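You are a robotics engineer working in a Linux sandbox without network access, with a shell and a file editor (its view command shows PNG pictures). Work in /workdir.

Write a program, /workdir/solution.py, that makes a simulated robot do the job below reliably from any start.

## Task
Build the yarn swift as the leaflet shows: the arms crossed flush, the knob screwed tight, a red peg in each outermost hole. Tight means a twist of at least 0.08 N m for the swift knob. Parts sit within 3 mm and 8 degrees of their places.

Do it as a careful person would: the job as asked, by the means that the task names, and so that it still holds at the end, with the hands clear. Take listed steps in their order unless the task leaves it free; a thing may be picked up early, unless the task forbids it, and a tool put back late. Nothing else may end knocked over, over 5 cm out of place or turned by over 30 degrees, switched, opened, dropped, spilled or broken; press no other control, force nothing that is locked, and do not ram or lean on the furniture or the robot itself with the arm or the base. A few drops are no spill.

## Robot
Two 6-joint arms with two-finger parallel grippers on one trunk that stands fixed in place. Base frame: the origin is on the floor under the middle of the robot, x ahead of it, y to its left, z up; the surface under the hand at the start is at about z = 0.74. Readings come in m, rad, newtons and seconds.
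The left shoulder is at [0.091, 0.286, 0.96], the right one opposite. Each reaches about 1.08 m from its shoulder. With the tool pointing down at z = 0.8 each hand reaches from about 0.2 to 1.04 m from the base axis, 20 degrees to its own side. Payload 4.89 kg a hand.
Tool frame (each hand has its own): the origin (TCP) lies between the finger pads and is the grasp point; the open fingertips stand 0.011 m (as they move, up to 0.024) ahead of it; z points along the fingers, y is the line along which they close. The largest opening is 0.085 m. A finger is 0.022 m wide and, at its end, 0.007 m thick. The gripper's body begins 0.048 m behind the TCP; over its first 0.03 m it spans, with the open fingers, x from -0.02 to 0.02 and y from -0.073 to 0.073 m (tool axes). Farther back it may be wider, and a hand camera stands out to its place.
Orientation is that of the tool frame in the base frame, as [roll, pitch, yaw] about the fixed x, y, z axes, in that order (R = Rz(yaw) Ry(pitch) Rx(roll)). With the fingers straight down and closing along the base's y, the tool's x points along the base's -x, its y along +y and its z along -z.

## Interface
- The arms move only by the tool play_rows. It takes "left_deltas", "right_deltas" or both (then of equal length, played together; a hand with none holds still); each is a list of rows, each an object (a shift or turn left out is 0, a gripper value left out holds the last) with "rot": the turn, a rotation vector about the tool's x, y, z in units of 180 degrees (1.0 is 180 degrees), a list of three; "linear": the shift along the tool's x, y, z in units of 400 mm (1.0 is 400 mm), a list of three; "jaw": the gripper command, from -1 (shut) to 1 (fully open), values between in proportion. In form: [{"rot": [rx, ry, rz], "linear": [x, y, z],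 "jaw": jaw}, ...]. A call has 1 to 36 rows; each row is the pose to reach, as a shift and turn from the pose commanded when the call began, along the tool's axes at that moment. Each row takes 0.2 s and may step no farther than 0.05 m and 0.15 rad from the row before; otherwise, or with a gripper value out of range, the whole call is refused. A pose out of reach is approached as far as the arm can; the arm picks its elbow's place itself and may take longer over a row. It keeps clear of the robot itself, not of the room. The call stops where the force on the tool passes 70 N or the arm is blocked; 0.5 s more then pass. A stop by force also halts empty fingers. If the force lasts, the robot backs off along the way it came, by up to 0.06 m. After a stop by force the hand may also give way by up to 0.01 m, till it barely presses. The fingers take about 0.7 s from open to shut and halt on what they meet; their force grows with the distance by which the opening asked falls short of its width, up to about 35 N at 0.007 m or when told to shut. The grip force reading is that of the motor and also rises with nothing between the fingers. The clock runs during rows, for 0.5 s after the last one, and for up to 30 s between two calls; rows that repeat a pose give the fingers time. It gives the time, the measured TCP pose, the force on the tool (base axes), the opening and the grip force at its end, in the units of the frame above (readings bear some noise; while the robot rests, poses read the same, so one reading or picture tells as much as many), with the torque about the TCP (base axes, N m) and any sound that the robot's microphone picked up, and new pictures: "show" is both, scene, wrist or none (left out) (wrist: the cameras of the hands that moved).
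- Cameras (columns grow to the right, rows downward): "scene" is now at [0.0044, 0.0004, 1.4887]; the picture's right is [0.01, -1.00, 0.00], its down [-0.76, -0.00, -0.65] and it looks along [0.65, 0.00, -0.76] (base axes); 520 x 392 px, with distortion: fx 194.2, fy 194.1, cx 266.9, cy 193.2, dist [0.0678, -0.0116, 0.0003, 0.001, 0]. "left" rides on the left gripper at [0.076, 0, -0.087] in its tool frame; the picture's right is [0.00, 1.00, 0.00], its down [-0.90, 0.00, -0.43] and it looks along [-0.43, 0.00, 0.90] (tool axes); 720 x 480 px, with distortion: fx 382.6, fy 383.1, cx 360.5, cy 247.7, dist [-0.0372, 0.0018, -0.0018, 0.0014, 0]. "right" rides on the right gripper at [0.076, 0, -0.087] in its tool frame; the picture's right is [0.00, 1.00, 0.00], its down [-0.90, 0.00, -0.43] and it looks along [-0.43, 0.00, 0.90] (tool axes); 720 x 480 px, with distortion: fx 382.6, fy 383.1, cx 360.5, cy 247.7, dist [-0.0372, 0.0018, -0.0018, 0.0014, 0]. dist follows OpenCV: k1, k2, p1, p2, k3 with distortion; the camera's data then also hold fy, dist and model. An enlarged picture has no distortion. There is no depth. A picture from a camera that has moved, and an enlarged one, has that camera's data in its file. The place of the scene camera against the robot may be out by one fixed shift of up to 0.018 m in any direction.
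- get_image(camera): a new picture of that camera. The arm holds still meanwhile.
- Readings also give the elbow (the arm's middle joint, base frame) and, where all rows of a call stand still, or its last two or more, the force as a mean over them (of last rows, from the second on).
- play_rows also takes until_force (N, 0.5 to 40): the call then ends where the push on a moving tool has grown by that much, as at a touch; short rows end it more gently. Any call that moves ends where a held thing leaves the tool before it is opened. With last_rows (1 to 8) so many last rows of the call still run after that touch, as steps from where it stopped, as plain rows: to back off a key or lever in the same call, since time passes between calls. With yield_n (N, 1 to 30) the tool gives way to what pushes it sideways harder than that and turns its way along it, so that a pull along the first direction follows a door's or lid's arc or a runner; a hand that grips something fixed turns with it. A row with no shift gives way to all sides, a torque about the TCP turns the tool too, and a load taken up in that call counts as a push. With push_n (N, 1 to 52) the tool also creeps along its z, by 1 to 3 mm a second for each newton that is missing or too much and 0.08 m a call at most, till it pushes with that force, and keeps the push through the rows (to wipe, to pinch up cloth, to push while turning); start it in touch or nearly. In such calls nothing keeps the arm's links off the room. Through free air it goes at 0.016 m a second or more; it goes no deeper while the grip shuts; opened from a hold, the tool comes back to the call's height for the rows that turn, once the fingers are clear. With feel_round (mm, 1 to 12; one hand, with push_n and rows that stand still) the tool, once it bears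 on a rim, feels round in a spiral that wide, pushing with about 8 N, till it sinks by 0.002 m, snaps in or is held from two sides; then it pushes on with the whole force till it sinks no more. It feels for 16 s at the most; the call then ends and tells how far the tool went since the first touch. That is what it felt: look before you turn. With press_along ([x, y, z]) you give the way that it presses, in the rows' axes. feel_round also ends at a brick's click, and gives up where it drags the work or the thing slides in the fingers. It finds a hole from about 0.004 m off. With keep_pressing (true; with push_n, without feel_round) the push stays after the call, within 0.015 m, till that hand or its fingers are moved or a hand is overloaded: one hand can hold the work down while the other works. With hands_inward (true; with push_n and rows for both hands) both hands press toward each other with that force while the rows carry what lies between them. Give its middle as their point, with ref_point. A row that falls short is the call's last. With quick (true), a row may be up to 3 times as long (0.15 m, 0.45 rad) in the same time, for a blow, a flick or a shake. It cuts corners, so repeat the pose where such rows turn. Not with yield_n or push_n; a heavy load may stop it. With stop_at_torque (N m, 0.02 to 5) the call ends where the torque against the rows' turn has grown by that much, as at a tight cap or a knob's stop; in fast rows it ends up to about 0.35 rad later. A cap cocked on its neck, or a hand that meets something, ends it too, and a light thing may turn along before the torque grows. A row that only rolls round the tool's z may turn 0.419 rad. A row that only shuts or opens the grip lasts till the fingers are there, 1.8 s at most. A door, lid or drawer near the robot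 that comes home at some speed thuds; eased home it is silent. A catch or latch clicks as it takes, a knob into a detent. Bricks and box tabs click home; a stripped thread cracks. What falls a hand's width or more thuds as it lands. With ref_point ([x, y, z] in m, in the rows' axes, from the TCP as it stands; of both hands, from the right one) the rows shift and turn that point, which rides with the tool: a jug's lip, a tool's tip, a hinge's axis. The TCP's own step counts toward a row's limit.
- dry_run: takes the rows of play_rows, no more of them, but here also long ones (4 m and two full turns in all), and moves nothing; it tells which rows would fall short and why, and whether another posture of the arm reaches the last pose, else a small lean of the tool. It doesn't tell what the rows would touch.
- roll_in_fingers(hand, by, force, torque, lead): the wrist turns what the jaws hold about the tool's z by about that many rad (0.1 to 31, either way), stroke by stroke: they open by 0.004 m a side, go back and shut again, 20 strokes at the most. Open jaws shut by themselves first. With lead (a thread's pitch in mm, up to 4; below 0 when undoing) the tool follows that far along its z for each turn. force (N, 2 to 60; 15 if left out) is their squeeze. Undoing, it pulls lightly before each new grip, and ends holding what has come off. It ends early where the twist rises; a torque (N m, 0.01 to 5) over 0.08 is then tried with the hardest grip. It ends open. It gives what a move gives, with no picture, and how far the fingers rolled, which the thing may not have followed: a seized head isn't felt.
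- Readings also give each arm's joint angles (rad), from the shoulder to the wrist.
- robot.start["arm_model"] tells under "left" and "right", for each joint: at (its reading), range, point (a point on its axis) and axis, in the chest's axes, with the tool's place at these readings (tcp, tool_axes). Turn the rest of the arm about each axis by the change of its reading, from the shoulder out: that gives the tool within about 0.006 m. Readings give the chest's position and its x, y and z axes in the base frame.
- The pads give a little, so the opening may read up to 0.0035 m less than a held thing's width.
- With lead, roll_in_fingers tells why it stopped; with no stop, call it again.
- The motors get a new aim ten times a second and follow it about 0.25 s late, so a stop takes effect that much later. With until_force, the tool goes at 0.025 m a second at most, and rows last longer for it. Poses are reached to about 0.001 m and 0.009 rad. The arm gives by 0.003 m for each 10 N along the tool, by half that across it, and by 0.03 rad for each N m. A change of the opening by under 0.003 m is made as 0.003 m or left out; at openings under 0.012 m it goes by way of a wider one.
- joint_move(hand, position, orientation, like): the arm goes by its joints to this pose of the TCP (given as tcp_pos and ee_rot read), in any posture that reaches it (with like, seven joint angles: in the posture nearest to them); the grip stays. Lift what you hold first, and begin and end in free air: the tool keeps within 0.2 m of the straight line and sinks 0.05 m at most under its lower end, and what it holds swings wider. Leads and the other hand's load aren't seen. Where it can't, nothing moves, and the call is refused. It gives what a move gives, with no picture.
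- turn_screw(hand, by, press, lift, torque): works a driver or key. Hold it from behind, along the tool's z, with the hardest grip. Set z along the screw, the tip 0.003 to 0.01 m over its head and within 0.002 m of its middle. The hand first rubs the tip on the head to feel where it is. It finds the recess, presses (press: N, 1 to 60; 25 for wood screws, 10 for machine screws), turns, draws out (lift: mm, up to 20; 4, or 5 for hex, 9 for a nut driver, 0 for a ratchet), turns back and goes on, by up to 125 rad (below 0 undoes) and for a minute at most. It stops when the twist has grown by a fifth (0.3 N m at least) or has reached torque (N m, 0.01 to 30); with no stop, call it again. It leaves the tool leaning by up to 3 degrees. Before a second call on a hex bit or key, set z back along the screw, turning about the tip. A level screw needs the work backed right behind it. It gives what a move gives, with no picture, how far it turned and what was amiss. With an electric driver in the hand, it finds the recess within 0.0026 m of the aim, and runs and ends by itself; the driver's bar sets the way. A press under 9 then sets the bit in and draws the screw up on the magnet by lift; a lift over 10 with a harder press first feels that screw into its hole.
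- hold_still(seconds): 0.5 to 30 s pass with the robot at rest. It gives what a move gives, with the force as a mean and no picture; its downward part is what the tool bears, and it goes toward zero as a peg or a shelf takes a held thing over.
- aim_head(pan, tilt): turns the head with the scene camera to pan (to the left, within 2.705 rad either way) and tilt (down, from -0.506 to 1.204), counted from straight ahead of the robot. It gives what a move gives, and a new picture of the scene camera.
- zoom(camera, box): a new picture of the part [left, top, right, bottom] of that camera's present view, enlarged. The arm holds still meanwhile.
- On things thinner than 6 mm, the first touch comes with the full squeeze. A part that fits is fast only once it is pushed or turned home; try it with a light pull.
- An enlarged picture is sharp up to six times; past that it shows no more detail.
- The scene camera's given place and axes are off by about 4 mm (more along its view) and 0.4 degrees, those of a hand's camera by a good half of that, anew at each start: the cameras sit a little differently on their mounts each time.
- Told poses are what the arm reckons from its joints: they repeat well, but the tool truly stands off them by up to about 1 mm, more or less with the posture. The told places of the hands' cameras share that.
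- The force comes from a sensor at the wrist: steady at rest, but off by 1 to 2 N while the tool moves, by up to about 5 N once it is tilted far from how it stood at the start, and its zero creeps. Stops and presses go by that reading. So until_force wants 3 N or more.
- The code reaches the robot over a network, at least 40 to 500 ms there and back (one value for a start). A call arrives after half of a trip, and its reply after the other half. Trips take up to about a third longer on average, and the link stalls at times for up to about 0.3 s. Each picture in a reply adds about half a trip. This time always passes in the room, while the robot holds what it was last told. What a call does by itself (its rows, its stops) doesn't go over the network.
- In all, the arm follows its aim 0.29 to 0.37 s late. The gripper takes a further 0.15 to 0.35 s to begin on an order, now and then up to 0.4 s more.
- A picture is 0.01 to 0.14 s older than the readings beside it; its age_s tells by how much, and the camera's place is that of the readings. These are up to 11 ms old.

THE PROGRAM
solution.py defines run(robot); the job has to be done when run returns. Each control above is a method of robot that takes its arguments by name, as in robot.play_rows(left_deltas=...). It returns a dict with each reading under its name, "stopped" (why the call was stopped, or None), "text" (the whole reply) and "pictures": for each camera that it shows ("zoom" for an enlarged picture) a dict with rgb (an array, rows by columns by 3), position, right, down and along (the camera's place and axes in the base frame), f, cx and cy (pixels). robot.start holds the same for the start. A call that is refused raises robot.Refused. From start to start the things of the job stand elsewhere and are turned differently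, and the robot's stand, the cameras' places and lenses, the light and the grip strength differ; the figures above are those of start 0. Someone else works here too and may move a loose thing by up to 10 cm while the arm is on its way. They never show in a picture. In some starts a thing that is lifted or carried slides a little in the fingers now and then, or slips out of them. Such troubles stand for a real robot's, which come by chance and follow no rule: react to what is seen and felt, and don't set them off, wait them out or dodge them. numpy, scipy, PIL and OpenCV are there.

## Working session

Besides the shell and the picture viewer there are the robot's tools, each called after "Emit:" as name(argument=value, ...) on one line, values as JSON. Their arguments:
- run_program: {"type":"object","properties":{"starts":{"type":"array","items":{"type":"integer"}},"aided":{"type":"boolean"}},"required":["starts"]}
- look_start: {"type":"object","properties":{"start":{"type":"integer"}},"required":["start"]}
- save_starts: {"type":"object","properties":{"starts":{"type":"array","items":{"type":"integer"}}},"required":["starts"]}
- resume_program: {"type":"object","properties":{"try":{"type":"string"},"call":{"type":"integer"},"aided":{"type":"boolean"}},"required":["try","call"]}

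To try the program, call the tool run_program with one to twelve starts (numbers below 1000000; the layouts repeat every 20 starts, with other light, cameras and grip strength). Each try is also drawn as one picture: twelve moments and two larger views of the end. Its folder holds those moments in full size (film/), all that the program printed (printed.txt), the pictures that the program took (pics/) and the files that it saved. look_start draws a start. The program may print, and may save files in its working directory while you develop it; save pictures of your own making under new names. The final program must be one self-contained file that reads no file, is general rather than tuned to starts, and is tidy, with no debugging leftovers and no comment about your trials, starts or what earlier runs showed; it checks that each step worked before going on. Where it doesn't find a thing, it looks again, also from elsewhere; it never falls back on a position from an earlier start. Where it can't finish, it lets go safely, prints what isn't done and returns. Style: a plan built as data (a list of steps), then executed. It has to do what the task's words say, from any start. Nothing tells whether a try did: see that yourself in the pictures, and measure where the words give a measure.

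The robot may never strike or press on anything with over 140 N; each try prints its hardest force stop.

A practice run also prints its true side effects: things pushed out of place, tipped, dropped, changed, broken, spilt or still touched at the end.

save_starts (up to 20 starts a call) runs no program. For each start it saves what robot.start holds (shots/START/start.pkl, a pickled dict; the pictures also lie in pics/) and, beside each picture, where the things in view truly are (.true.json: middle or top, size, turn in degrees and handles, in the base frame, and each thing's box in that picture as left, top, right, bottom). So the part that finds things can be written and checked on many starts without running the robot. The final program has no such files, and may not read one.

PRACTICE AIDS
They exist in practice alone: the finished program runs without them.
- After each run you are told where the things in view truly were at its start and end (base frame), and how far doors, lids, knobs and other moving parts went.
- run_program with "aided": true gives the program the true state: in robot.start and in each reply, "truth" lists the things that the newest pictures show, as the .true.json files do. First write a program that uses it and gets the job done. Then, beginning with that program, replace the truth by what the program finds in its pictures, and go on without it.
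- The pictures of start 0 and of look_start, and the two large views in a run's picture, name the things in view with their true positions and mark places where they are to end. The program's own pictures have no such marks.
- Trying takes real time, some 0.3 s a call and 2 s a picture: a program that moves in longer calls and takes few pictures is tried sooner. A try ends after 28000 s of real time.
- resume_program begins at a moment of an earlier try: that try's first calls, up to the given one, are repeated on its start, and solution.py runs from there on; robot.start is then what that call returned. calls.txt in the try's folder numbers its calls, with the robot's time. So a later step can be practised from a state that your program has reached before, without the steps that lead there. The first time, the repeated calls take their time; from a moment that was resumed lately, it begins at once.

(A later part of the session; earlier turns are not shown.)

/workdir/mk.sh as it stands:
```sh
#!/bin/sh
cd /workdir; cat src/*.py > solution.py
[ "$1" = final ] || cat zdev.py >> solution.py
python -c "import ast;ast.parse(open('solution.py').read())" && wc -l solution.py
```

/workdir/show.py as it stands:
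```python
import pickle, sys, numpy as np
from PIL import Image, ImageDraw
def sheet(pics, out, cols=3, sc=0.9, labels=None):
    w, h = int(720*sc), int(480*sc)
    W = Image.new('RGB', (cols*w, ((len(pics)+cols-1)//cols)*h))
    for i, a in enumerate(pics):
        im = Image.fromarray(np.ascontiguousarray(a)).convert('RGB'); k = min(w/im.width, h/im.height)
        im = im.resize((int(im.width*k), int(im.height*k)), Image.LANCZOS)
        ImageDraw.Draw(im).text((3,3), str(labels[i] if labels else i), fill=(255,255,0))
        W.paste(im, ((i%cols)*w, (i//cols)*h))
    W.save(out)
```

```bash
cd /workdir && cat src/i_handler.py src/j_builder.py src/k_plan.py
```

```text
# ---------------------------------------------------------------- handling parts

class Handler(Finder):
    """Picks parts up, and turns those that have fallen the right way up again."""

    def pick(self, hand, thing, grasps):
        """The cost of the best of these grasps for the hand, and that grasp."""
        if not grasps:
            return np.inf, None
        beneath = [thing] + [t for t in self.bench.things.values() if t.is_on(thing)]
        cost, index = self.bench.best(hand, [g.tool for g in grasps], [10 * (1 + g.tool[2, 2]) + g.toil for g in grasps],
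                                      grasps[0].width + 0.014, ignore=beneath, way=0.075)
        return cost, grasps[index]

    def take(self, hand, thing, grasp):
        """Closes the fingers on the thing, after a last close look at it."""
        opening, shape = grasp.width + 0.014, DISC if thing.name == "foot" else thing.shape
        held = inverse(grasp.tool) @ thing.pose
        self.travel(hand, backed(grasp.tool, 0.07), width=opening, floor=OVER_ALL - 0.005)
        view = hand.look(apply(thing.pose, shape.height / 2 * UP), thing.close_up)
        turnable = isinstance(shape, Slat) or abs(thing.pose[2, 2]) < 0.9
        fit = measure(view, shape, thing.pose, (0.003, 0.003, 0.0005, 0, 0, 0.02 * turnable), 0.012)
        note("   close look", thing.name, fit.support, (fit.pose - thing.pose)[:3, 3] * 1000)
        if fit.support < 0.45:
            raise self.slighted(thing, "has moved")
        thing.pose = fit.pose
        tool = thing.pose @ inverse(held)
        hand.settle(backed(tool, 0.06), (0, 0, 0.08))
        touched = hand.feel(tool[:3, 3] - hand.pose[:3, 3], 5.0, 0.004)
        if touched and np.linalg.norm(tool[:3, 3] - hand.pose[:3, 3]) > 0.0025:
            hand.draw_back(0.06)
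            raise self.slighted(thing, "is in the fingers' way")
        hand.set_jaws(0.0)
        if abs(hand.width - grasp.width) > 0.003:
            hand.set_jaws(opening)
            hand.draw_back(0.07)
            raise self.slighted(thing, "is not between the fingers")
        self.hold(hand, thing)

    @staticmethod
    def hold(hand, thing):
        """Notes that the hand has the thing; closing has brought it to the middle between the fingers."""
        thing.ride(hand)
        thing.local[1, 3] -= apply(thing.local, thing.grip.height * UP)[1]
        hand.load = thing

    @staticmethod
    def slighted(thing, how):
        """The trouble when a grasp fails; from the second time on the thing counts as lost."""
        thing.slights += 1
        return thing.missed(how) if thing.strayed or thing.slights > 1 else Trouble(f"the {thing.name} {how}")

    @staticmethod
    def lift(hand):
        hand.rise(0.015 if hand.load.name == "foot" else 0.03)
        if hand.pose[2, 2] > -0.9:
            hand.draw_back(0.05)

    @staticmethod
    def let_go(hand, back=0.07):
        width = hand.width
        hand.release()
        hand.set_jaws(width + 0.014)
        hand.draw_back(back)

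    def fetch(self, thing, goal):
        """Gets the thing into a hand so that it can be built in at goal, and tells which hand."""
        for _ in range(5):
            if isinstance(thing.carrier, Hand):
                if thing.usable:
                    return thing.carrier
                self.put_down(thing.carrier)
            self.find(self.hand_for(thing.pose, goal), thing)
            hand, grasps = self.hand_for(thing.pose, goal), list(thing.grasps())
            cost, grasp = self.pick(hand, thing, [g for g in grasps if g.usable])
            thing.usable = cost < FORBIDDEN
            if not thing.usable:
                picks = {hand: self.pick(hand, thing, grasps) for hand in self.hands.values()}
                hand = min(picks, key=lambda hand: picks[hand][0])
                cost, grasp = picks[hand]
            note("   grasp", thing.name, hand.side, thing.usable, cost, grasp and grasp.tool[:3, 2], grasp and grasp.toil)
            if cost > FORBIDDEN:
                raise thing.missed("lies where no hand can grip it")
            self.take(hand, thing, grasp)
            self.lift(hand)
        raise Trouble(f"the {thing.name} cannot be got the right way up")

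    def righting(self, hand):
        """The tool's attitude (at yaw 0) in which the load is as upright as it can be put down."""
        thing = hand.load
        across, up = thing.local[:3, 1], thing.local[:3, 2]
        if isinstance(thing.shape, Slat) and abs(up[1]) > 0.7:
            standing = downward((0, 0, 0), 0.0, np.arctan(-across[0] / across[2]))
            return pose(rotation=turn((0.73 * np.sign(up[1]), 0, 0))) @ standing
        lean = np.arctan2(up[0], -up[2])
        tilts = [lean - np.sign(lean) * k * np.pi / 2 for k in range(thing.shape is PEG, 3)]
        return downward((0, 0, 0), 0.0, next((t for t in tilts if abs(t) < STEEPEST + 0.1), -np.sign(lean) * STEEPEST))

    def put_down(self, hand):
        """Puts the load down on a free spot, turned as far toward upright as this grip allows."""
        thing, bench = hand.load, self.bench
        if isinstance(thing.shape, Slat) and 0.6 < thing.local[2, 2] < 0.85:
            hand = self.hand_over(hand)
        attitude = self.righting(hand)
        below = np.vstack([apply(thing.local, thing.cloud)] + [box.points() for box in fingers(hand.width)])
        z = TABLE - apply(attitude, below)[:, 2].min()
        tools = [upright(x, y, z, yaw) @ attitude for x, y, yaw in product(
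            np.arange(0.36, 0.77, 0.04), np.arange(-0.44, 0.41, 0.04), np.radians(np.arange(0, 360, 30)))]
        places = np.array(tools) @ thing.local
        biases = (bench.crowding(thing, places) + 0.5 * np.abs(places[:, 0, 2])
                  + np.linalg.norm(places[:, :2, 3] - thing.pose[:2, 3], axis=1)
                  + 1.5 * np.linalg.norm(places[:, :2, 3] - bench["foot"].pose[:2, 3], axis=1))
        tool = self.choose(hand, tools, biases, f"put the {thing.name} down", width=hand.width + 0.014,
                           ignore=[thing], way=0.075)
        note("   put down", thing.name, tool[:3, 3], tool[:3, 2], (tool @ thing.local)[:3, 2])
        self.travel(hand, shifted(tool, 0.02 * UP))
        hand.feel_down(z - 0.004, 4.0, 0.002)
        self.let_go(hand)
        thing.missed("was put down")

    def hand_over(self, giver):
        """Turns an arm over: it hangs between the hands, and the other takes it from its other face."""
        thing, taker = giver.load, self.other(giver)
        self.travel(giver, downward((0.45, 0.0, 1.12), -giver.outward * np.pi / 2, -np.pi / 4))
        self.check_grip(giver, [giver.look()])
        in_part = inverse(thing.local)
        mirrored = pose((-2 * apply(in_part, (0, 0, 0.018))[0], 0, Slat.height), turn((np.pi, 0, 0)))
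        tool = thing.pose @ mirrored @ in_part
        taker.move(backed(tool, 0.08), Slat.width + 0.02)
        if not taker.feel(tool[:3, 3] - taker.pose[:3, 3], 6.0, 0.005):
            taker.set_jaws(0.0)
        if abs(taker.width - Slat.width) > 0.003:
            taker.set_jaws(Slat.width + 0.02)
            taker.draw_back(0.08)
            raise Trouble(f"the {taker.side} hand missed the {thing.name}")
        self.hold(taker, giver.release())
        giver.set_jaws(Slat.width + 0.02)
        giver.draw_back(0.1)
        return taker

    @staticmethod
    def check_grip(hand, views):
        """Measures how the load sits in the fingers now, since it may have slid."""
        thing, axes = hand.load, hand.pose[:3, :3]
        shape, best = thing.shape, None
        for ranges, tilts, play in SLIDES:
            place = search(views, shape, nearby(thing.pose, axes, ranges, 0.001, tilts), 0.001).pose
            fit = refine(views, shape, place, play, thing.pose, axes)
            l = inverse(hand.pose) @ fit.pose; note("   in hand", thing.name, round(fit.support, 2), (l[:3, 3] - thing.local[:3, 3]) * 1000, thing.local[:3, :3] @ turn_between(thing.local, l) * 1000)
            if best is None or fit.support > best.support + 0.08:
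                best = fit
        if np.linalg.norm((best.pose - thing.pose)[:3, 3]) > 0.0022: print("   SLID", thing.name, best.support, axes.T @ (best.pose - thing.pose)[:3, 3] * 1000)
        thing.pose = best.pose
        if best.support < 0.35:
            thing.usable = False
            raise Trouble(f"the {thing.name} sits askew in the fingers")


# How a part may sit in the fingers, likeliest first: as gripped, slid along them, slid any way.
# Each is the ranges of the search along the tool's axes, its tilts, and the play of the fit.
SLIDES = [((0, 0, 0), (0.0,), (0.0005, 0.0003, 0.0005, 0.003, 0.005, 0.003)),
          ((0, 0, 0.01), (0.0,), (0.0005, 0.0003, 0.004, 0.003, 0.01, 0.003)),
          ((0.01, 0, 0.01), np.arange(-0.21, 0.22, 0.03), (0.004, 0.001, 0.004, 0.01, 0.08, 0.01))]


# ---------------------------------------------------------------- building the swift

class Builder(Handler):
    """The steps of the job."""

    def __init__(self, robot):
        super().__init__(robot)
        self.cross_yaw = 0.0

    def make_room(self):
        """Chooses how the arms are to cross, and moves the foot if they have too little room."""
        bench, foot = self.bench, self.bench["foot"]
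        if foot.lost:
            self.find_swift(self.hand_for(foot.pose))
        here = foot.pose[:2, 3]
        sites = np.vstack([here, list(product(np.arange(0.4, 0.8, 0.015), np.arange(-0.2, 0.35, 0.015)))])
        yaws = np.radians(np.arange(0, 180, 7.5))
        costs, crowding = bench.site_costs(sites, yaws, self.hand_for(bench["block"].pose))
        effort = 0.4 + crowding + 2 * np.linalg.norm(sites - here, axis=1)
        effort[0] = FORBIDDEN * isinstance(foot.carrier, Hand)
        site, yaw = np.unravel_index(np.argmin(costs + effort[:, None]), costs.shape)
        self.cross_yaw = yaws[yaw]
        note("   site", here, sites[site], np.degrees(yaws[yaw]), costs[site, yaw], costs[0].min())
        if site:
            goal = upright(*sites[site], TABLE, yaw_of(foot.pose))
            hand = self.fetch(foot, goal)
            tool = goal @ inverse(foot.local)
            self.travel(hand, shifted(tool, 0.015 * UP), floor=TABLE + 0.015)
            hand.feel_down(tool[2, 3] - 0.008, 3.0, 0.002)
            self.let_go(hand, 0.08)
            self.find_swift(hand)
            if apart(foot.pose, goal) > 0.015:
                raise Trouble("the foot is not where it was put")

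    def found_at(self, thing, seat, within=0.003):
        """Looks for the thing if it is lost, and tells whether it has come to rest in its seat."""
        if self.bench["foot"].lost:
            self.find_swift(thing.carrier if isinstance(thing.carrier, Hand) else self.hand_for(seat()))
        if not thing.lost:
            return False
        self.locate(thing)
        return np.linalg.norm((thing.pose - seat())[:3, 3]) < within and thing.pose[2, 2] > np.cos(0.1)

    def carry(self, hand, seats, aside, above):
        """Takes the load to a place beside and above the best of the seats, and tells which one that is."""
        thing, bench = hand.load, self.bench
        tools = [seat @ inverse(thing.local) for seat in seats]
        biases = [0.03 * abs(wrap(yaw_of(tool) - yaw_of(hand.pose))) for tool in tools]
        flat = [t for t in bench.assembly() if t.name != "knob" and t.shape is not PEG]
        cost, index = bench.best(hand, tools, biases, thing.grip.width + 0.014, flat + [thing], load_of(hand), 0.05)
        if cost > FORBIDDEN:
            thing.usable = False
            raise Trouble(f"the {hand.side} hand has no room to put the {thing.name} on")
        self.travel(hand, shifted(tools[index], aside * tools[index][:3, 1] + above * UP))
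        return seats[index]

    def confirm(self, hand, thing, seat):
        """Checks in a close picture that a part which was let go sits in its seat."""
        shape = thing.shape
        view = hand.look(apply(seat, shape.height / 2 * UP), thing.close_up)
        place = search([view], shape, nearby(seat, np.eye(3), (0.002, 0.002, 0.008), 0.001), 0.001).pose
        fit = refine([view], shape, place, (0.0007, 0.0007, 0.005, 0.01, 0.01, 0.03 * isinstance(shape, Slat)), seat)
        note("   confirm", thing.name, fit.support, (fit.pose - seat)[:3, 3] * 1000)
        thing.pose = seat
        if fit.support < 0.5 or abs(fit.pose[2, 3] - seat[2, 3]) > 0.003:
            raise thing.missed("does not sit in its place")

    def on_spindle(self, height, yaw=0.0):
        return upright(*self.bench["foot"].pose[:2, 3], TABLE + height, yaw)

    def lower_over_spindle(self, hand, height):
        """Lowers the load over the spindle until it rests at height over the table; gives its seat."""
        thing, foot, lower = hand.load, self.bench["foot"], self.bench["lower arm"]
        slat, entry = isinstance(thing.shape, Slat), FOOT.height - height
        if slat:
            yaws = (yaw_of(lower.pose) + np.pi / 2 if lower.built else self.cross_yaw) + np.array([0, np.pi])
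        else:
            yaws = np.radians(np.arange(0, 360, 20))
        aside, above = (0.03, entry + 0.018) if slat else (0.0, entry + 0.035)
        yaw = yaw_of(self.carry(hand, [self.on_spindle(height, yaw) for yaw in yaws], aside, above))
        view = hand.look((thing.pose[:3, 3] + self.on_spindle(FOOT.height)[:3, 3]) / 2, thing.close_up)
        self.check_grip(hand, [view])
        if thing.name == "knob" and (abs(thing.local[0, 3]) > 0.002 or abs(thing.local[0, 2]) > 0.06):
            thing.usable = False
            raise Trouble("the knob has slid off the wrist's axis")
        view.screens += thing.screens(0.001 if slat else -0.001)
        fit = measure(view, THREAD, foot.pose, (0.003, 0.003, 0, 0, 0, 0), 0.006)
        note("   thread", fit.support, (fit.pose - foot.pose)[:3, 3] * 1000)
        if fit.support < 0.5:
            raise foot.missed("is not where it was")
        foot.follow(fit.pose)
        if slat and lower.built:
            self.find_cross(view, 0.3)
            yaw += wrap(yaw_of(lower.pose) + np.pi / 2 - yaw, np.pi)
        seat = self.on_spindle(height, yaw)
        tool = seat @ inverse(thing.local)
        hand.settle(shifted(tool, (entry + 0.004) * UP), thing.local[:3, 3])
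        z = tool[2, 3]
        tips = min(box.at(tool).points()[:, 2].min() for box in fingers(hand.width))
        home = z + 0.0025 + max(seat[2, 3] - tips, 0.0)
        stages = [(entry - 0.007, 0.001), (0.004, 0.002)] if entry > 0.01 else []
        for level, step in stages + [(-0.004, 0.001)]:
            if hand.feel_down(z + level, 4.0, step) and (hand.pose[2, 3] < home or hand.feel_down(z + level, 8.0, step)):
                break
        note("   down", (hand.pose[:3, 3] - tool[:3, 3]) * 1000, (home - z) * 1000, hand.reads("force"))
        if hand.pose[2, 3] > home:
            hand.move(shifted(tool, (entry + 0.02) * UP), pace=0.01)
            raise Trouble(f"the {thing.name} did not slide home")
        return seat

    def thread_on(self, name, height):
        """Puts a part on the spindle, with its underside at height over the table."""
        bench = self.bench
        thing = bench[name]
        if not self.found_at(thing, lambda: self.on_spindle(height)):
            hand = self.fetch(thing, bench["foot"].pose)
            seat = self.lower_over_spindle(hand, height)
            self.let_go(hand)
            self.confirm(hand, thing, seat)
        thing.ride(bench["lower arm" if name == "upper arm" else "foot"], self.on_spindle(height, yaw_of(thing.pose)))
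        thing.built = True

    def screw_on(self, start, end):
        """Sets the knob on the thread at the height start, runs it down to end and twists it tight."""
        knob, foot = self.bench["knob"], self.bench["foot"]
        if self.found_at(knob, lambda: self.on_spindle((start + end) / 2), 0.007):
            hand = self.hand_for(knob.pose)
            _, grasp = self.pick(hand, knob, [g for g in knob.grasps() if g.usable])
            self.take(hand, knob, grasp)
        else:
            hand = self.fetch(knob, foot.pose)
            self.lower_over_spindle(hand, start)
        hand.release()
        x, y = foot.pose[:2, 3]
        for _ in range(6):
            reply = self.link.call("roll_in_fingers", hand=hand.side, by=12, force=20, torque=0.05, lead=1.25)
            note("   roll", reply["stopped"], reply.get("fingers rolled"), (hand.pose[:3, 3] - (x, y, 0)) * 1000)
            hand.move(downward((x, y, hand.pose[2, 3]), yaw_of(hand.pose)))
            if reply["stopped"]:
                break
        seat = self.on_spindle(end)
        tool = downward((x, y, seat[2, 3] + 0.038), hand.posture(hand.pose).bearing + 0.6)
        hand.move(backed(tool, 0.05), knob.grip.width + 0.014, pace=0.015)
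        self.confirm(hand, knob, seat)
        hand.feel_down(tool[2, 3], 5.0, 0.004)
        hand.set_jaws(0.0)
        grip = hand.pose
        stopped = hand.play([grip] * 4 + [grip @ upright(0, 0, 0, 0.025 * k) for k in range(1, 33)],
                            push_n=15, stop_at_torque=0.16)
        note("   twist", stopped, turn_between(grip, hand.pose), hand.reads("wrist_torque"))
        hand.set_jaws(knob.grip.width + 0.016)
        hand.draw_back(0.07)
        if "torque" not in (stopped or ""):
            foot.missed("may have turned")
            raise knob.missed("did not get tight")
        self.find_swift(hand)
        knob.ride(foot, self.on_spindle(end))
        knob.built = True

    def set_peg(self, name, side):
        """Puts a peg into the outermost hole at one end of an arm."""
        bench, arm = self.bench, self.bench[name]
        hole = pose((side * Slat.holes[-1], 0, Slat.height - TENON))
        peg = min((peg for peg in bench.pegs if not peg.built),
                  key=lambda peg: (peg.carrier is bench["block"] and not peg.lost, apart(peg.pose, bench["foot"].pose)))
        if not self.found_at(peg, lambda: arm.pose @ hole):
            hand = self.fetch(peg, arm.pose @ hole)
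            seat = self.lower_into_hole(hand, arm, hole)
            self.let_go(hand)
            self.confirm(hand, peg, seat)
        peg.ride(arm)
        peg.built = True

    def lower_into_hole(self, hand, arm, hole):
        """Lowers the peg that the hand holds into a hole of the arm; gives its seat."""
        peg, foot = hand.load, self.bench["foot"]
        spins = [upright(0, 0, 0, yaw) for yaw in np.radians(np.arange(0, 360, 20))]
        seat = self.carry(hand, [arm.pose @ hole @ spin for spin in spins], 0.0, TENON + 0.025)
        whole, view = hand.look(), hand.look(apply(seat, 0.028 * UP), 0.05)
        self.check_grip(hand, [whole, view])
        view.screens += peg.screens()
        end = arm.shape.part(lambda x: x * np.sign(hole[0, 3]) > 0.07)
        fit = measure(view, end, arm.pose, (0.003, 0.003, 0.002, 0.005, 0.005, 0.01), 0.012)
        note("   hole", fit.support, ((fit.pose - arm.pose) @ hole)[:3, 3] * 1000)
        if fit.support < 0.6:
            raise foot.missed("is not where it was")
        seat = upright(*(fit.pose @ hole)[:3, 3], yaw_of(seat))
        tool = seat @ inverse(peg.local)
        hand.settle(shifted(tool, (TENON + 0.004) * UP), peg.local[:3, 3])
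        touched = hand.feel_down(tool[2, 3] + TENON - 0.006, 3.0, 0.001)
        view = hand.look(apply(seat, TENON * UP), 0.05, peg.screens())
        pressed = search([view], end, nearby(fit.pose, np.eye(3), (0.002, 0.002, 0.007), 0.001), 0.001).pose
        pressed = refine([view], end, pressed, (0.001, 0.001, 0.004, 0.01, 0.01, 0.01), fit.pose).pose
        note("   entry", touched, ((pressed - fit.pose) @ hole)[:3, 3] * 1000, hand.reads("force"))
        if ((fit.pose - pressed) @ hole)[2, 3] > 0.003:
            hand.rise(0.03)
            raise Trouble("the peg missed its hole")
        touched = hand.feel_down(tool[2, 3] - 0.0015, 3.0, 0.001)
        note("   home", touched, (hand.pose[2, 3] - tool[2, 3]) * 1000, hand.reads("force"))
        return seat

    def withdraw(self):
        """Puts down whatever is still held, and takes the hands clear."""
        for hand in self.hands.values():
            if hand.load:
                self.put_down(hand)
        for hand in self.hands.values():
            self.park(hand)


# ---------------------------------------------------------------- the plan

PLAN = [
    ("find the parts", Builder.survey, ()),
    ("calibrate the left camera", Builder.calibrate, ("left",)),
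    ("calibrate the right camera", Builder.calibrate, ("right",)),
    ("stand the foot where the arms have room", Builder.make_room, ()),
    ("put the washer on the spindle", Builder.thread_on, ("washer", 0.070)),
    ("put on the arm with its notch up", Builder.thread_on, ("lower arm", 0.074)),
    ("cross it with the arm with its notch down", Builder.thread_on, ("upper arm", 0.074)),
    ("put on the collar", Builder.thread_on, ("collar", 0.090)),
    ("screw the knob tight", Builder.screw_on, (0.110, 0.103)),
    ("set the first peg", Builder.set_peg, ("lower arm", 1)),
    ("set the second peg", Builder.set_peg, ("lower arm", -1)),
    ("set the third peg", Builder.set_peg, ("upper arm", 1)),
    ("set the fourth peg", Builder.set_peg, ("upper arm", -1)),
    ("take the hands clear", Builder.withdraw, ()),
]
ATTEMPTS = 6


def attempt(builder, title, action, arguments):
    """Tries a step until it has worked, and tells whether it has."""
    for _ in range(ATTEMPTS):
        try:
            action(builder, *arguments)
        except Trouble as trouble:
            print(f"{title}: {trouble}")
        else:
            print("done:", title)
            return True
    return False


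def run(robot):
    builder = Builder(robot)
    for index, step in enumerate(PLAN):
        if not attempt(builder, *step):
            attempt(builder, *PLAN[-1])
            print("not done:", "; ".join(title for title, _, _ in PLAN[index:-1] or PLAN[-1:]))
            return
```

```bash
cd /workdir && cat zdev.py lg.py ed.py dv.py; ls; nproc
```

```text
# ---- dev only
import pickle as _pk, time as _tm, traceback as _tb, builtins as _bi
np.set_printoptions(precision=3, suppress=True, linewidth=200)
_LOG, _CALLS, _J, _TR = [], [0], {}, open('trace.txt', 'w')
def print(*a):
    note(*a)
    if not str(a[0]).startswith('done'): _bi.print(f"[{_CALLS[0]}]", *[round(float(x), 3) if isinstance(x, (float, np.floating)) else x for x in a], flush=True)
_call0, _fit0, _view0, _job0, _run0 = Link.call, refine, View.__init__, Builder.__init__, run
def _call(self, control, **k):
    _CALLS[0] += 1
    r = _call0(self, control, **k)
    if r.get('stopped') and not any(w in r['stopped'] for w in ('changed by as much', 'torque asked', 'torque grew')): print('   STOP', control, r['stopped'][:150])
    for l in r['text'].split('\n'):
        if 'sound' in l.lower() or 'heard' in l.lower(): print('   SOUND', l[:120])
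    if 'truth' in r: _J['truth'] = r['truth']
    side = k.get('hand') or ('left' if 'left_deltas' in k else 'right' if 'right_deltas' in k else None)
    if side: _TR.write(f"{_CALLS[0]} {r['t']} {control[:4]} {side[0]} {r[side + '_tcp_pos']} {r[side + '_ee_rot']} F{r[side + '_force']} T{r[side + '_wrist_torque']} w{r[side + '_width']} g{r[side + '_grip_force']} {[(a, b) for a, b in k.items() if 'deltas' not in a and a != 'hand']} {(r['stopped'] or '')[:70]}\n"); _TR.flush()
    return r
def _view(self, picture, *a, **k):
    _view0(self, picture, *a, **k)
    j = _J.get('job')
    self.rec = dict(call=_CALLS[0], pic=dict(picture, rgb=cv2.imencode('.png', picture['rgb'])[1]), fits=[], truth=_J.get('truth'),
                    hands={s: (h.pose, h.width, h.mount.copy(), h.load and (h.load.name, h.load.local.copy())) for s, h in j.hands.items()} if j else None)
    _LOG.append(self.rec)
def refine(views, shape, place, *a, **k):
    f = _fit0(views, shape, place, *a, **k)
    name = [n for n, v in globals().items() if v is shape and n.isupper()]
    for v in views:
        v.rec['fits'].append(dict(name=name[0] if name else 'SLAT', start=place, pose=f.pose, support=f.support, model=v.edges(shape, f.pose)[1], found=v.match(shape, f.pose, 4).pixels))
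        v.rec['screens'] = [(b.low, b.high, b.frame) for b in v.screens]
    return f
_NF = open('notes.txt', 'w')
def note(*a): _bi.print(f"[{_CALLS[0]}]", *[round(float(x), 3) if isinstance(x, (float, np.floating)) else x for x in a], file=_NF, flush=True)
def _job(self, robot): _job0(self, robot); _J['job'] = self
Link.call, View.__init__, Builder.__init__ = _call, _view, _job
def run(robot):
    try: _run0(robot)
    except Exception: _bi.print(_tb.format_exc())
    finally:
        _pk.dump(_LOG, open('log.pkl', 'wb'))
        j = _J['job']
        note('mounts', *[h.mount * 1000 for h in j.hands.values()]); print('t', j.link.reading['t'], 'cpu', _tm.process_time())
# usage: lg.py RUN [first last | -c call,call..] : contact sheet of fits
from dv import *
def load(run):
    L=pickle.load(open(glob.glob(f'runs/{run}*/log.pkl')[0],'rb'))
    for r in L: r['pic']['rgb']=cv2.imdecode(r['pic']['rgb'],1)
    return L
def draw(r,gain=1.3):
    img=np.clip(r['pic']['rgb']*gain,0,255).astype('u1')
    for f in r['fits']:
        if f['found'] is not None:
            for u,v in f['found']: cv2.circle(img,(int(u*16),int(v*16)),18,(255,0,255),-1,cv2.LINE_AA,4)
        for u,v in f['model']: cv2.circle(img,(int(u*16),int(v*16)),11,(0,255,0),-1,cv2.LINE_AA,4)
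    return img
if __name__=='__main__':
    L=load(sys.argv[1])
    if len(sys.argv)==2:
        print(' '.join(f"{r['call']}:"+','.join(f"{f['name']}{f['support']:.2f}" for f in r['fits']) for r in L if r['fits']))
    else:
        if sys.argv[2]=='-c': S=[r for r in L if str(r['call']) in sys.argv[3].split(',')]
        else: S=[r for r in L if int(sys.argv[2])<=r['call']<=int(sys.argv[3])]
        n=len(S); cols=2 if n<=4 else 3 if n<=9 else 4
        sheet([draw(r) for r in S],'pics/a.png',cols=min(cols,n),sc={2:1,3:.8,4:.6}[cols],labels=[f"{r['call']} "+' '.join(f"{f['name']}{f['support']:.2f}" for f in r['fits']) for r in S])
def sub(path, old, new):
    s=open(path).read()
    assert s.count(old)==1, (path, s.count(old), old)
    open(path,'w').write(s.replace(old,new))
def between(path, a, b, new):
    s=open(path).read()
    i=s.index(a); j=s.index(b,i) if b else len(s)
    open(path,'w').write(s[:i]+new+s[j:])
import pickle, glob, sys, time
from show import *
note=print
for f in sorted(glob.glob('src/*.py')): exec(compile(open(f).read(), f, 'exec'))
np.set_printoptions(precision=2, suppress=True, linewidth=160)
def overlay(view, shape, fit, img=None, col=(0,255,0)):
    img = view.rgb.copy() if img is None else img
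    _, px, _ = view.edges(shape, fit.pose)
    if fit.pixels is not None:
        for u, v in fit.pixels: cv2.circle(img, (int(u*16), int(v*16)), 16, (255,0,255), -1, cv2.LINE_AA, 4)
    for u, v in px: cv2.circle(img, (int(u*16), int(v*16)), 10, col, -1, cv2.LINE_AA, 4)
    return img
dv.py
ed.py
geo0.py
lg.py
lib0.py
lib1.py
mk.sh
mont.py
mounts.pkl
o0.py
pics
runs
shots
show.py
solution.py
src
src_v1
start0
t1.py
t10.py
t11.py
t2.py
t2b.py
t3.py
t4.py
t5.py
t6.py
t7.py
t8.py
t9.py
v0.py
zdev.py
2
```

```bash
cd /workdir && ./mk.sh
```

```text
1803 solution.py
```

Emit:
run_program(starts=[41,25], aided=true)

```text
start 41: the program ran to its end; ended at 786 s after 336 calls; force stops 0; side effects: none; picture: runs/018_start41/film.png
truly, at the start (base frame, m): swift foot middle [0.645, 0.051, 0.797], turned -121.0 degrees; white glide washer middle [0.608, -0.11, 0.755], turned -89.0 degrees; swift arm middle [0.462, 0.326, 0.748], turned -98.0 degrees; swift arm middle [0.473, -0.261, 0.748], turned -97.0 degrees; red swift peg middle [0.608, 0.384, 0.799], turned -80.0 degrees; red swift peg middle [0.617, 0.335, 0.799], turned -80.0 degrees; red swift peg middle [0.626, 0.286, 0.799], turned -80.0 degrees; red swift peg middle [0.635, 0.236, 0.799], turned -80.0 degrees; brass collar middle [0.328, -0.138, 0.746], turned -145.0 degrees; swift knob middle [0.596, -0.323, 0.757], turned 72.0 degrees; washer rest middle [0.608, -0.11, 0.746], turned -89.0 degrees; peg block middle [0.621, 0.31, 0.752], turned -80.0 degrees; swift leaflet middle [0.863, 0.012, 0.873], turned -90.0 degrees
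truly, at the end (base frame, m): swift foot middle [0.58, 0.055, 0.797], turned -124.0 degrees; swift arm middle [0.581, 0.055, 0.822], turned 134.0 degrees; swift arm middle [0.581, 0.055, 0.822], turned -136.0 degrees; red swift peg middle [0.459, -0.063, 0.865], turned -175.0 degrees; red swift peg middle [0.703, 0.173, 0.865], turned -43.0 degrees; red swift peg middle [0.463, 0.177, 0.866], turned -65.0 degrees; red swift peg middle [0.699, -0.067, 0.865], turned -52.0 degrees; brass collar middle [0.58, 0.055, 0.836], turned -146.0 degrees; swift knob middle [0.58, 0.055, 0.86], turned 97.0 degrees
[62]    STOP play_rows stopped in row 6 (right hand): the held thing left the tool; the commanded pose is now the measured one
[62]    SOUND heard: thud
[62] put the washer on the spindle: the washer slipped out of the fingers
[69]    located washer 0.837 [ 0.543 -0.122  0.742] [0.099 0.008 0.995]
[80] put the washer on the spindle: the washer is not between the fingers
[87]    located washer 0.673 [ 0.543 -0.129  0.741] [0.07  0.039 0.997]
[155] cross it with the arm with its notch down: the upper arm did not slide home
[159]    SLID upper arm 0.843 [ -0.702  -0.223 -10.503]
[266] set the second peg: the peg missed its hole
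[336] t 786.0 cpu 35.361

start 25: the program ran to its end; ended at 766 s after 282 calls; force stops 0; side effects: none; picture: runs/018_start25/film.png
truly, at the start (base frame, m): 
truly, at the end (base frame, m): swift foot middle [0.476, 0.024, 0.797], turned 6.0 degrees; swift arm middle [0.477, 0.024, 0.822], turned -54.0 degrees; swift arm middle [0.477, 0.024, 0.822], turned -143.0 degrees; red swift peg middle [0.341, -0.077, 0.865], turned -64.0 degrees; red swift peg middle [0.613, 0.126, 0.865], turned -65.0 degrees; red swift peg middle [0.578, -0.112, 0.865], turned -75.0 degrees; red swift peg middle [0.376, 0.161, 0.866], turned -55.0 degrees; brass collar middle [0.477, 0.024, 0.836], turned 2.0 degrees; swift knob middle [0.476, 0.024, 0.86], turned -168.0 degrees
[195] set the first peg: the peg missed its hole
[282] t 765.8 cpu 29.757
```

```bash
cd /workdir && cat runs/018_start41/notes.txt | cut -c1-170 | grep -v "done:"
```

```text
[8]    notch [0.453 0.322] 0.898 0.611
[9]    notch [ 0.466 -0.265] 0.32 0.906
[11]    head shift [7.5 1.5 0. ] 2
[20]    calibration 7 0.837
[32]    calibration 7 0.801
[32]    site [0.645 0.051] [0.58  0.055] 135.0 0.0 101.499
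[35]    grasp foot left True 0.001 [ 0.  0. -1.] 0.0
[37]    close look foot 1.0 [-0.203  0.379 -0.058]
[51]    grasp washer right True 0.41 [ 0.  0. -1.] 0.0
[54]    close look washer 1.0 [ 0.879 -0.493 -0.35 ]
[62]    STOP play_rows stopped in row 6 (right hand): the held thing left the tool; the commanded pose is now the measured one
[62]    SOUND heard: thud
[62] put the washer on the spindle: the washer slipped out of the fingers
[65]    sight 0.833 [ 0.541 -0.123] 0.067
[68]    sight 0.806 [ 0.543 -0.117] 0.006
[69]    located washer 0.837 [ 0.543 -0.122  0.742] [0.099 0.008 0.995]
[69]    grasp washer right True 0.052 [-0.099 -0.008 -0.995] 0.0
[72]    close look washer 0.932 [-0.234  0.228 -0.91 ]
[80] put the washer on the spindle: the washer is not between the fingers
[83]    sight 0.827 [ 0.54 -0.13] 0.009
[86]    sight 0.806 [ 0.543 -0.124] 0.007
[87]    located washer 0.673 [ 0.543 -0.129  0.741] [0.07  0.039 0.997]
[87]    grasp washer right True 0.033 [-0.07  -0.039 -0.997] 0.0
[90]    close look washer 0.939 [ 0.025 -0.164 -1.054]
[98]    in hand washer 0.73 [-0.12  -0.081  0.734] [0.08  4.065 0.003]
[98]    in hand washer 0.73 [ 0.95  -0.491  0.069] [ -0.917 -18.384  -0.012]
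[98]    in hand washer 0.86 [-0.105 -0.673  2.042] [-13.266 -86.006  -0.454]
[98]    thread 0.967 [0.228 0.86  0.   ]
[103]    down [ 0.411  0.56  -0.828] 2.5 [ 0.3 -0.5  0.1]
[106]    confirm washer 0.905 [ 0.337  0.692 -0.914]
[109]    grasp lower arm left True 0.079 [ 0.  0. -1.] 0.0
[112]    close look lower arm 0.753 [ 0.603 -0.059 -0.469]
[120]    in hand lower arm 0.74 [-0.745 -0.387  0.411] [-0.379 -0.957 -0.449]
[120]    in hand lower arm 0.72 [-0.849 -0.38   0.818] [-0.418 -0.575 -0.68 ]
[120]    in hand lower arm 0.73 [-1.066 -0.393  0.886] [-0.478 -8.996 -0.634]
[120]    thread 0.961 [-0.409 -0.094  0.   ]
[127]    down [ 0.47   0.051 -0.647] 2.5 [0.  0.4 0.9]
[130]    confirm lower arm 0.736 [-0.037  0.143 -0.977]
[133]    grasp upper arm right True 0.087 [ 0.  0. -1.] 0.0
[136]    close look upper arm 0.992 [ 0.713 -0.455 -0.551]
[147]    in hand upper arm 0.81 [ 0.157 -0.194  0.432] [-0.284 -2.115  1.068]
[147]    in hand upper arm 0.83 [ 0.035 -0.19   0.71 ] [-0.277 -2.997  0.547]
[147]    in hand upper arm 0.81 [-0.047 -0.213  0.393] [ -0.419 -15.903   1.38 ]
[147]    thread 0.903 [0.781 0.11  0.   ]
[147]    cross 0.776 0.012
[154]    down [ 0.174  0.202 20.387] 2.5 [-0.1 -1.  -1.4]
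[155] cross it with the arm with its notch down: the upper arm did not slide home
[159]    in hand upper arm 0.0 [0. 0. 0.] [-0.  0. -0.]
[159]    in hand upper arm 0.18 [ 0.344  0.174 -7.868] [ 0.227 -0.361  0.671]
[159]    in hand upper arm 0.84 [ -0.702  -0.223 -10.503] [ -1.135 274.128  -5.392]
[159]    SLID upper arm 0.843 [ -0.702  -0.223 -10.503]
[159]    thread 0.77 [0.614 0.075 0.   ]
[159]    cross 0.77 -0.0
[165]    down [ 0.757  0.105 -1.078] 3.457 [0.4 0.3 1.7]
[168]    confirm upper arm 0.775 [ 0.267 -0.072 -1.369]
[170]    grasp collar right True 0.0 [ 0.  0. -1.] 0.0
[173]    close look collar 0.871 [ 1.046 -0.485 -0.41 ]
[183]    in hand collar 0.97 [0.27  0.008 0.445] [-0.257  0.047  0.001]
[183]    in hand collar 0.98 [0.187 0.013 0.563] [-0.245 -1.731  0.001]
[183]    in hand collar 1.0 [0.157 0.024 0.587] [-2.496 -4.866 -0.049]
[183]    thread 0.971 [-1.096  0.016  0.   ]
[187]    down [ 0.408  0.243 -0.856] 2.5 [-0.3 -0.5  0.6]
[190]    confirm collar 0.881 [ 0.684  0.395 -0.326]
[192]    grasp knob right True 0.0 [ 0.  0. -1.] 0.0
[195]    close look knob 0.969 [-0.822  0.067 -1.068]
[202]    in hand knob 0.94 [ 0.124  0.02  -0.03 ] [ 1.371 -7.245 -0.009]
[202]    in hand knob 0.98 [0.046 0.017 0.039] [  1.343 -11.318   0.001]
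[202]    in hand knob 0.98 [-0.332 -0.022  0.732] [  3.274 -14.755   0.013]
[202]    thread 1.0 [0.365 0.18  0.   ]
[207]    down [-0.773 -0.509 -0.238] 2.5 [-1.  -1.3  0.1]
[208]    roll None 12.008 [ -0.831  -0.649 885.3  ]
[210]    roll None 12.008 [ -0.431  -0.049 883.5  ]
[212]    roll None 12.008 [ -0.531  -0.049 880.9  ]
[214]    roll the twist at the wrist rose to the torque asked for 1.414 [ -0.831  -0.049 881.5  ]
[217]    confirm knob 0.956 [-0.482 -0.164 -1.038]
[220]    twist stopped in row 12 (right hand): the torque grew by the amount asked; the commanded pose is now the measured one [ 0.    -0.003  0.17 ] [ 0.09  0.   -0.1 ]
[224]    cross 0.895 -0.018
[227]    grasp first peg left True 0.043 [ 0.  0. -1.] 0.0
[229]    close look first peg 0.873 [0.867 0.186 0.42 ]
[238]    in hand first peg 0.82 [ 0.421 -0.26   0.611] [-2.551 -2.706  0.004]
[238]    in hand first peg 0.83 [ 0.036 -0.269  1.517] [-1.446 -0.799  0.003]
[238]    in hand first peg 0.85 [ 0.183 -0.256  1.125] [-2.656 -3.603  0.001]
[238]    hole 1.0 [-0.644 -1.554 -1.274]
[243]    entry False [-0.097 -0.193  0.204] [0.3 0.6 0.3]
[244]    home False -2.015 [-0.4  0.7  0.4]
[247]    confirm first peg 0.821 [-0.796  0.19   1.282]
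[251]    grasp second peg left True 0.051 [ 0.  0. -1.] 0.0
[253]    close look second peg 0.819 [ 0.789 -0.073  0.278]
[262]    in hand second peg 0.83 [ 0.598 -0.313  0.398] [-1.145 -0.567  0.004]
[262]    in hand second peg 0.82 [ 0.163 -0.3    1.363] [-0.459 -1.595  0.001]
[262]    in hand second peg 0.82 [-0.394 -0.295  2.308] [ -0.097 -12.302  -0.001]
[262]    hole 1.0 [1.378 0.102 0.199]
[265]    entry False [ 0.15  -0.013 -5.295] [-0.4  0.7  0.7]
[266] set the second peg: the peg missed its hole
[271]    in hand second peg 0.83 [-0.204 -0.059  0.113] [ 0.785 -1.589 -0.003]
[271]    in hand second peg 0.83 [-0.242 -0.058  0.169] [ 0.696 -2.234 -0.002]
[271]    in hand second peg 0.81 [-0.286 -0.074  0.252] [ 1.349 -2.469 -0.003]
[271]    hole 0.993 [1.596 0.087 0.499]
[274]    entry False [ 0.022  0.337 -0.051] [-0.2  1.   0.2]
[275]    home False -1.933 [0.3 0.9 0.6]
[278]    confirm second peg 0.903 [-0.42   0.715  2.213]
[282]    grasp third peg left True 0.06 [ 0.  0. -1.] 0.0
[284]    close look third peg 0.829 [ 0.448 -0.088  0.248]
[296]    in hand third peg 0.84 [ 0.694 -0.318  0.677] [-2.585 -1.867  0.004]
[296]    in hand third peg 0.83 [ 0.328 -0.314  1.579] [-1.509  1.84   0.006]
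[296]    in hand third peg 0.85 [ 0.465 -0.293  1.248] [-3.049 -0.185  0.009]
[296]    hole 0.996 [ 1.722 -2.018 -1.355]
[302]    entry False [ 0.241 -0.511 -0.226] [0.4 0.8 0.3]
[303]    home False -1.673 [-0.5  1.5  0.7]
[306]    confirm third peg 0.847 [-0.302 -0.376  2.67 ]
[310]    grasp fourth peg left True 0.062 [ 0.  0. -1.] 0.0
[312]    close look fourth peg 0.771 [-0.812 -0.102 -0.1  ]
[324]    in hand fourth peg 0.79 [-0.569 -0.701 -0.184] [ 3.647 -1.177 -0.005]
[324]    in hand fourth peg 0.82 [-0.237 -0.702 -0.945] [ 3.169 -1.696 -0.004]
[324]    in hand fourth peg 0.82 [-1.021 -0.802  0.637] [ 6.302 -3.719 -0.001]
[324]    hole 0.916 [-1.822  1.29  -0.495]
[330]    entry False [ 0.817 -0.67  -0.301] [-0.3  0.9  0.1]
[331]    home False -1.121 [0.  0.5 0.6]
[334]    confirm fourth peg 0.863 [-0.195  0.055  2.674]
[336] mounts [-1.913 -2.219  2.713 -3.317  4.216 -2.085] [ 0.631  0.583  1.748  1.751  1.688 -2.732]
[336] t 786.0 cpu 35.361
```

View /workdir/runs/018_start41/film.png

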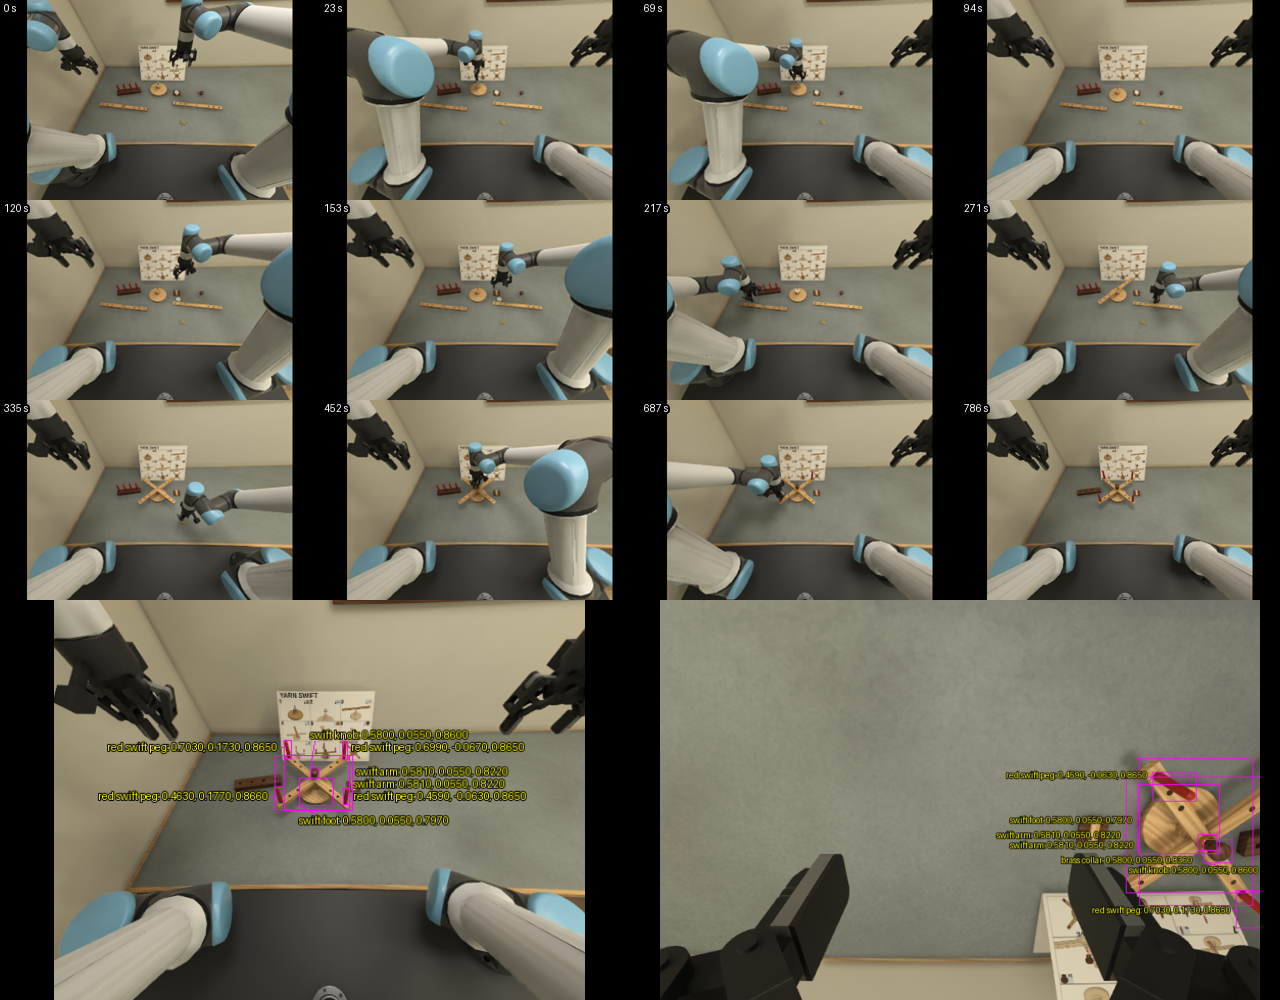

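```bash
cd /workdir && awk '$1>=146 && $1<=157 || $1>=263 && $1<=267' runs/018_start41/trace.txt | cut -c1-200; python lg.py 018_start41 -c 147,159,262,265
```

```text
146 291.2 play r [0.5825, 0.1002, 0.8979] [3.14, -0.005, -2.361] F[-0.1, -0.8, -1.3] T[0.17, -0.06, 0.0] w0.028 g23.8 [] 
148 293.2 play r [0.604, 0.0787, 0.8847] [3.14, -0.005, -2.346] F[0.1, -0.5, -1.3] T[0.11, 0.0, -0.01] w0.028 g24.7 [] 
149 294.4 play r [0.6039, 0.0788, 0.8848] [3.14, -0.005, -2.346] F[0.1, -0.7, -0.9] T[0.14, -0.01, 0.0] w0.028 g23.7 [] 
150 295.6 play r [0.6039, 0.0788, 0.8848] [3.14, -0.005, -2.346] F[0.2, -0.6, -1.2] T[0.13, 0.0, -0.02] w0.028 g24.0 [] 
151 296.7 play r [0.6039, 0.08, 0.8844] [3.14, -0.005, -2.346] F[0.3, -0.9, -1.4] T[0.15, 0.03, -0.02] w0.028 g23.9 [] 
152 299.9 play r [0.6048, 0.0799, 0.8733] [3.14, -0.005, -2.346] F[0.1, -0.5, -1.4] T[0.13, -0.03, -0.01] w0.028 g24.2 [('until_force', 4.0)] 
153 301.3 play r [0.605, 0.08, 0.8712] [3.14, -0.005, -2.346] F[0.4, -0.9, -1.0] T[0.18, 0.02, -0.02] w0.028 g24.2 [('until_force', 4.0)] stopped in row 4 (right hand): the force on the tool changed b
154 303.8 play r [0.6044, 0.0794, 0.8609] [3.14, -0.01, -2.346] F[-0.1, -1.0, -1.4] T[0.17, -0.03, -0.01] w0.028 g24.4 [('until_force', 8.0)] stopped in row 9 (right hand): the force on the tool chang
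155 305.5 play r [0.604, 0.0799, 0.9004] [3.133, -0.005, -2.346] F[0.2, -1.1, -1.5] T[0.2, 0.02, -0.05] w0.028 g24.2 [] 
156 306.9 play r [0.6042, 0.0797, 0.9278] [3.133, -0.005, -2.346] F[0.0, -0.4, -1.7] T[0.09, -0.02, -0.02] w0.028 g23.5 [] 
157 308.2 play r [0.5828, 0.1001, 0.9265] [-3.14, -0.01, -2.339] F[0.3, -1.1, -1.2] T[0.21, -0.02, -0.03] w0.028 g23.3 [] 
263 668.7 play l [0.4628, 0.1763, 0.9054] [3.14, 0.01, 2.458] F[-0.4, 0.8, 0.1] T[-0.12, -0.06, 0.0] w0.0155 g23.6 [] 
264 671.7 play l [0.4629, 0.1764, 0.8962] [3.14, 0.01, 2.458] F[-0.4, 0.7, 0.7] T[-0.05, -0.02, 0.0] w0.0155 g24.0 [('until_force', 3.0)] 
266 673.4 play l [0.4628, 0.1764, 0.9261] [3.14, 0.01, 2.458] F[0.1, 0.7, -0.2] T[-0.1, 0.02, -0.02] w0.0155 g23.9 [] 
267 674.6 play l [0.4637, 0.1763, 0.9409] [3.14, 0.01, 2.458] F[0.5, 0.3, -0.1] T[-0.05, 0.07, 0.0] w0.0155 g24.0 [] 
```

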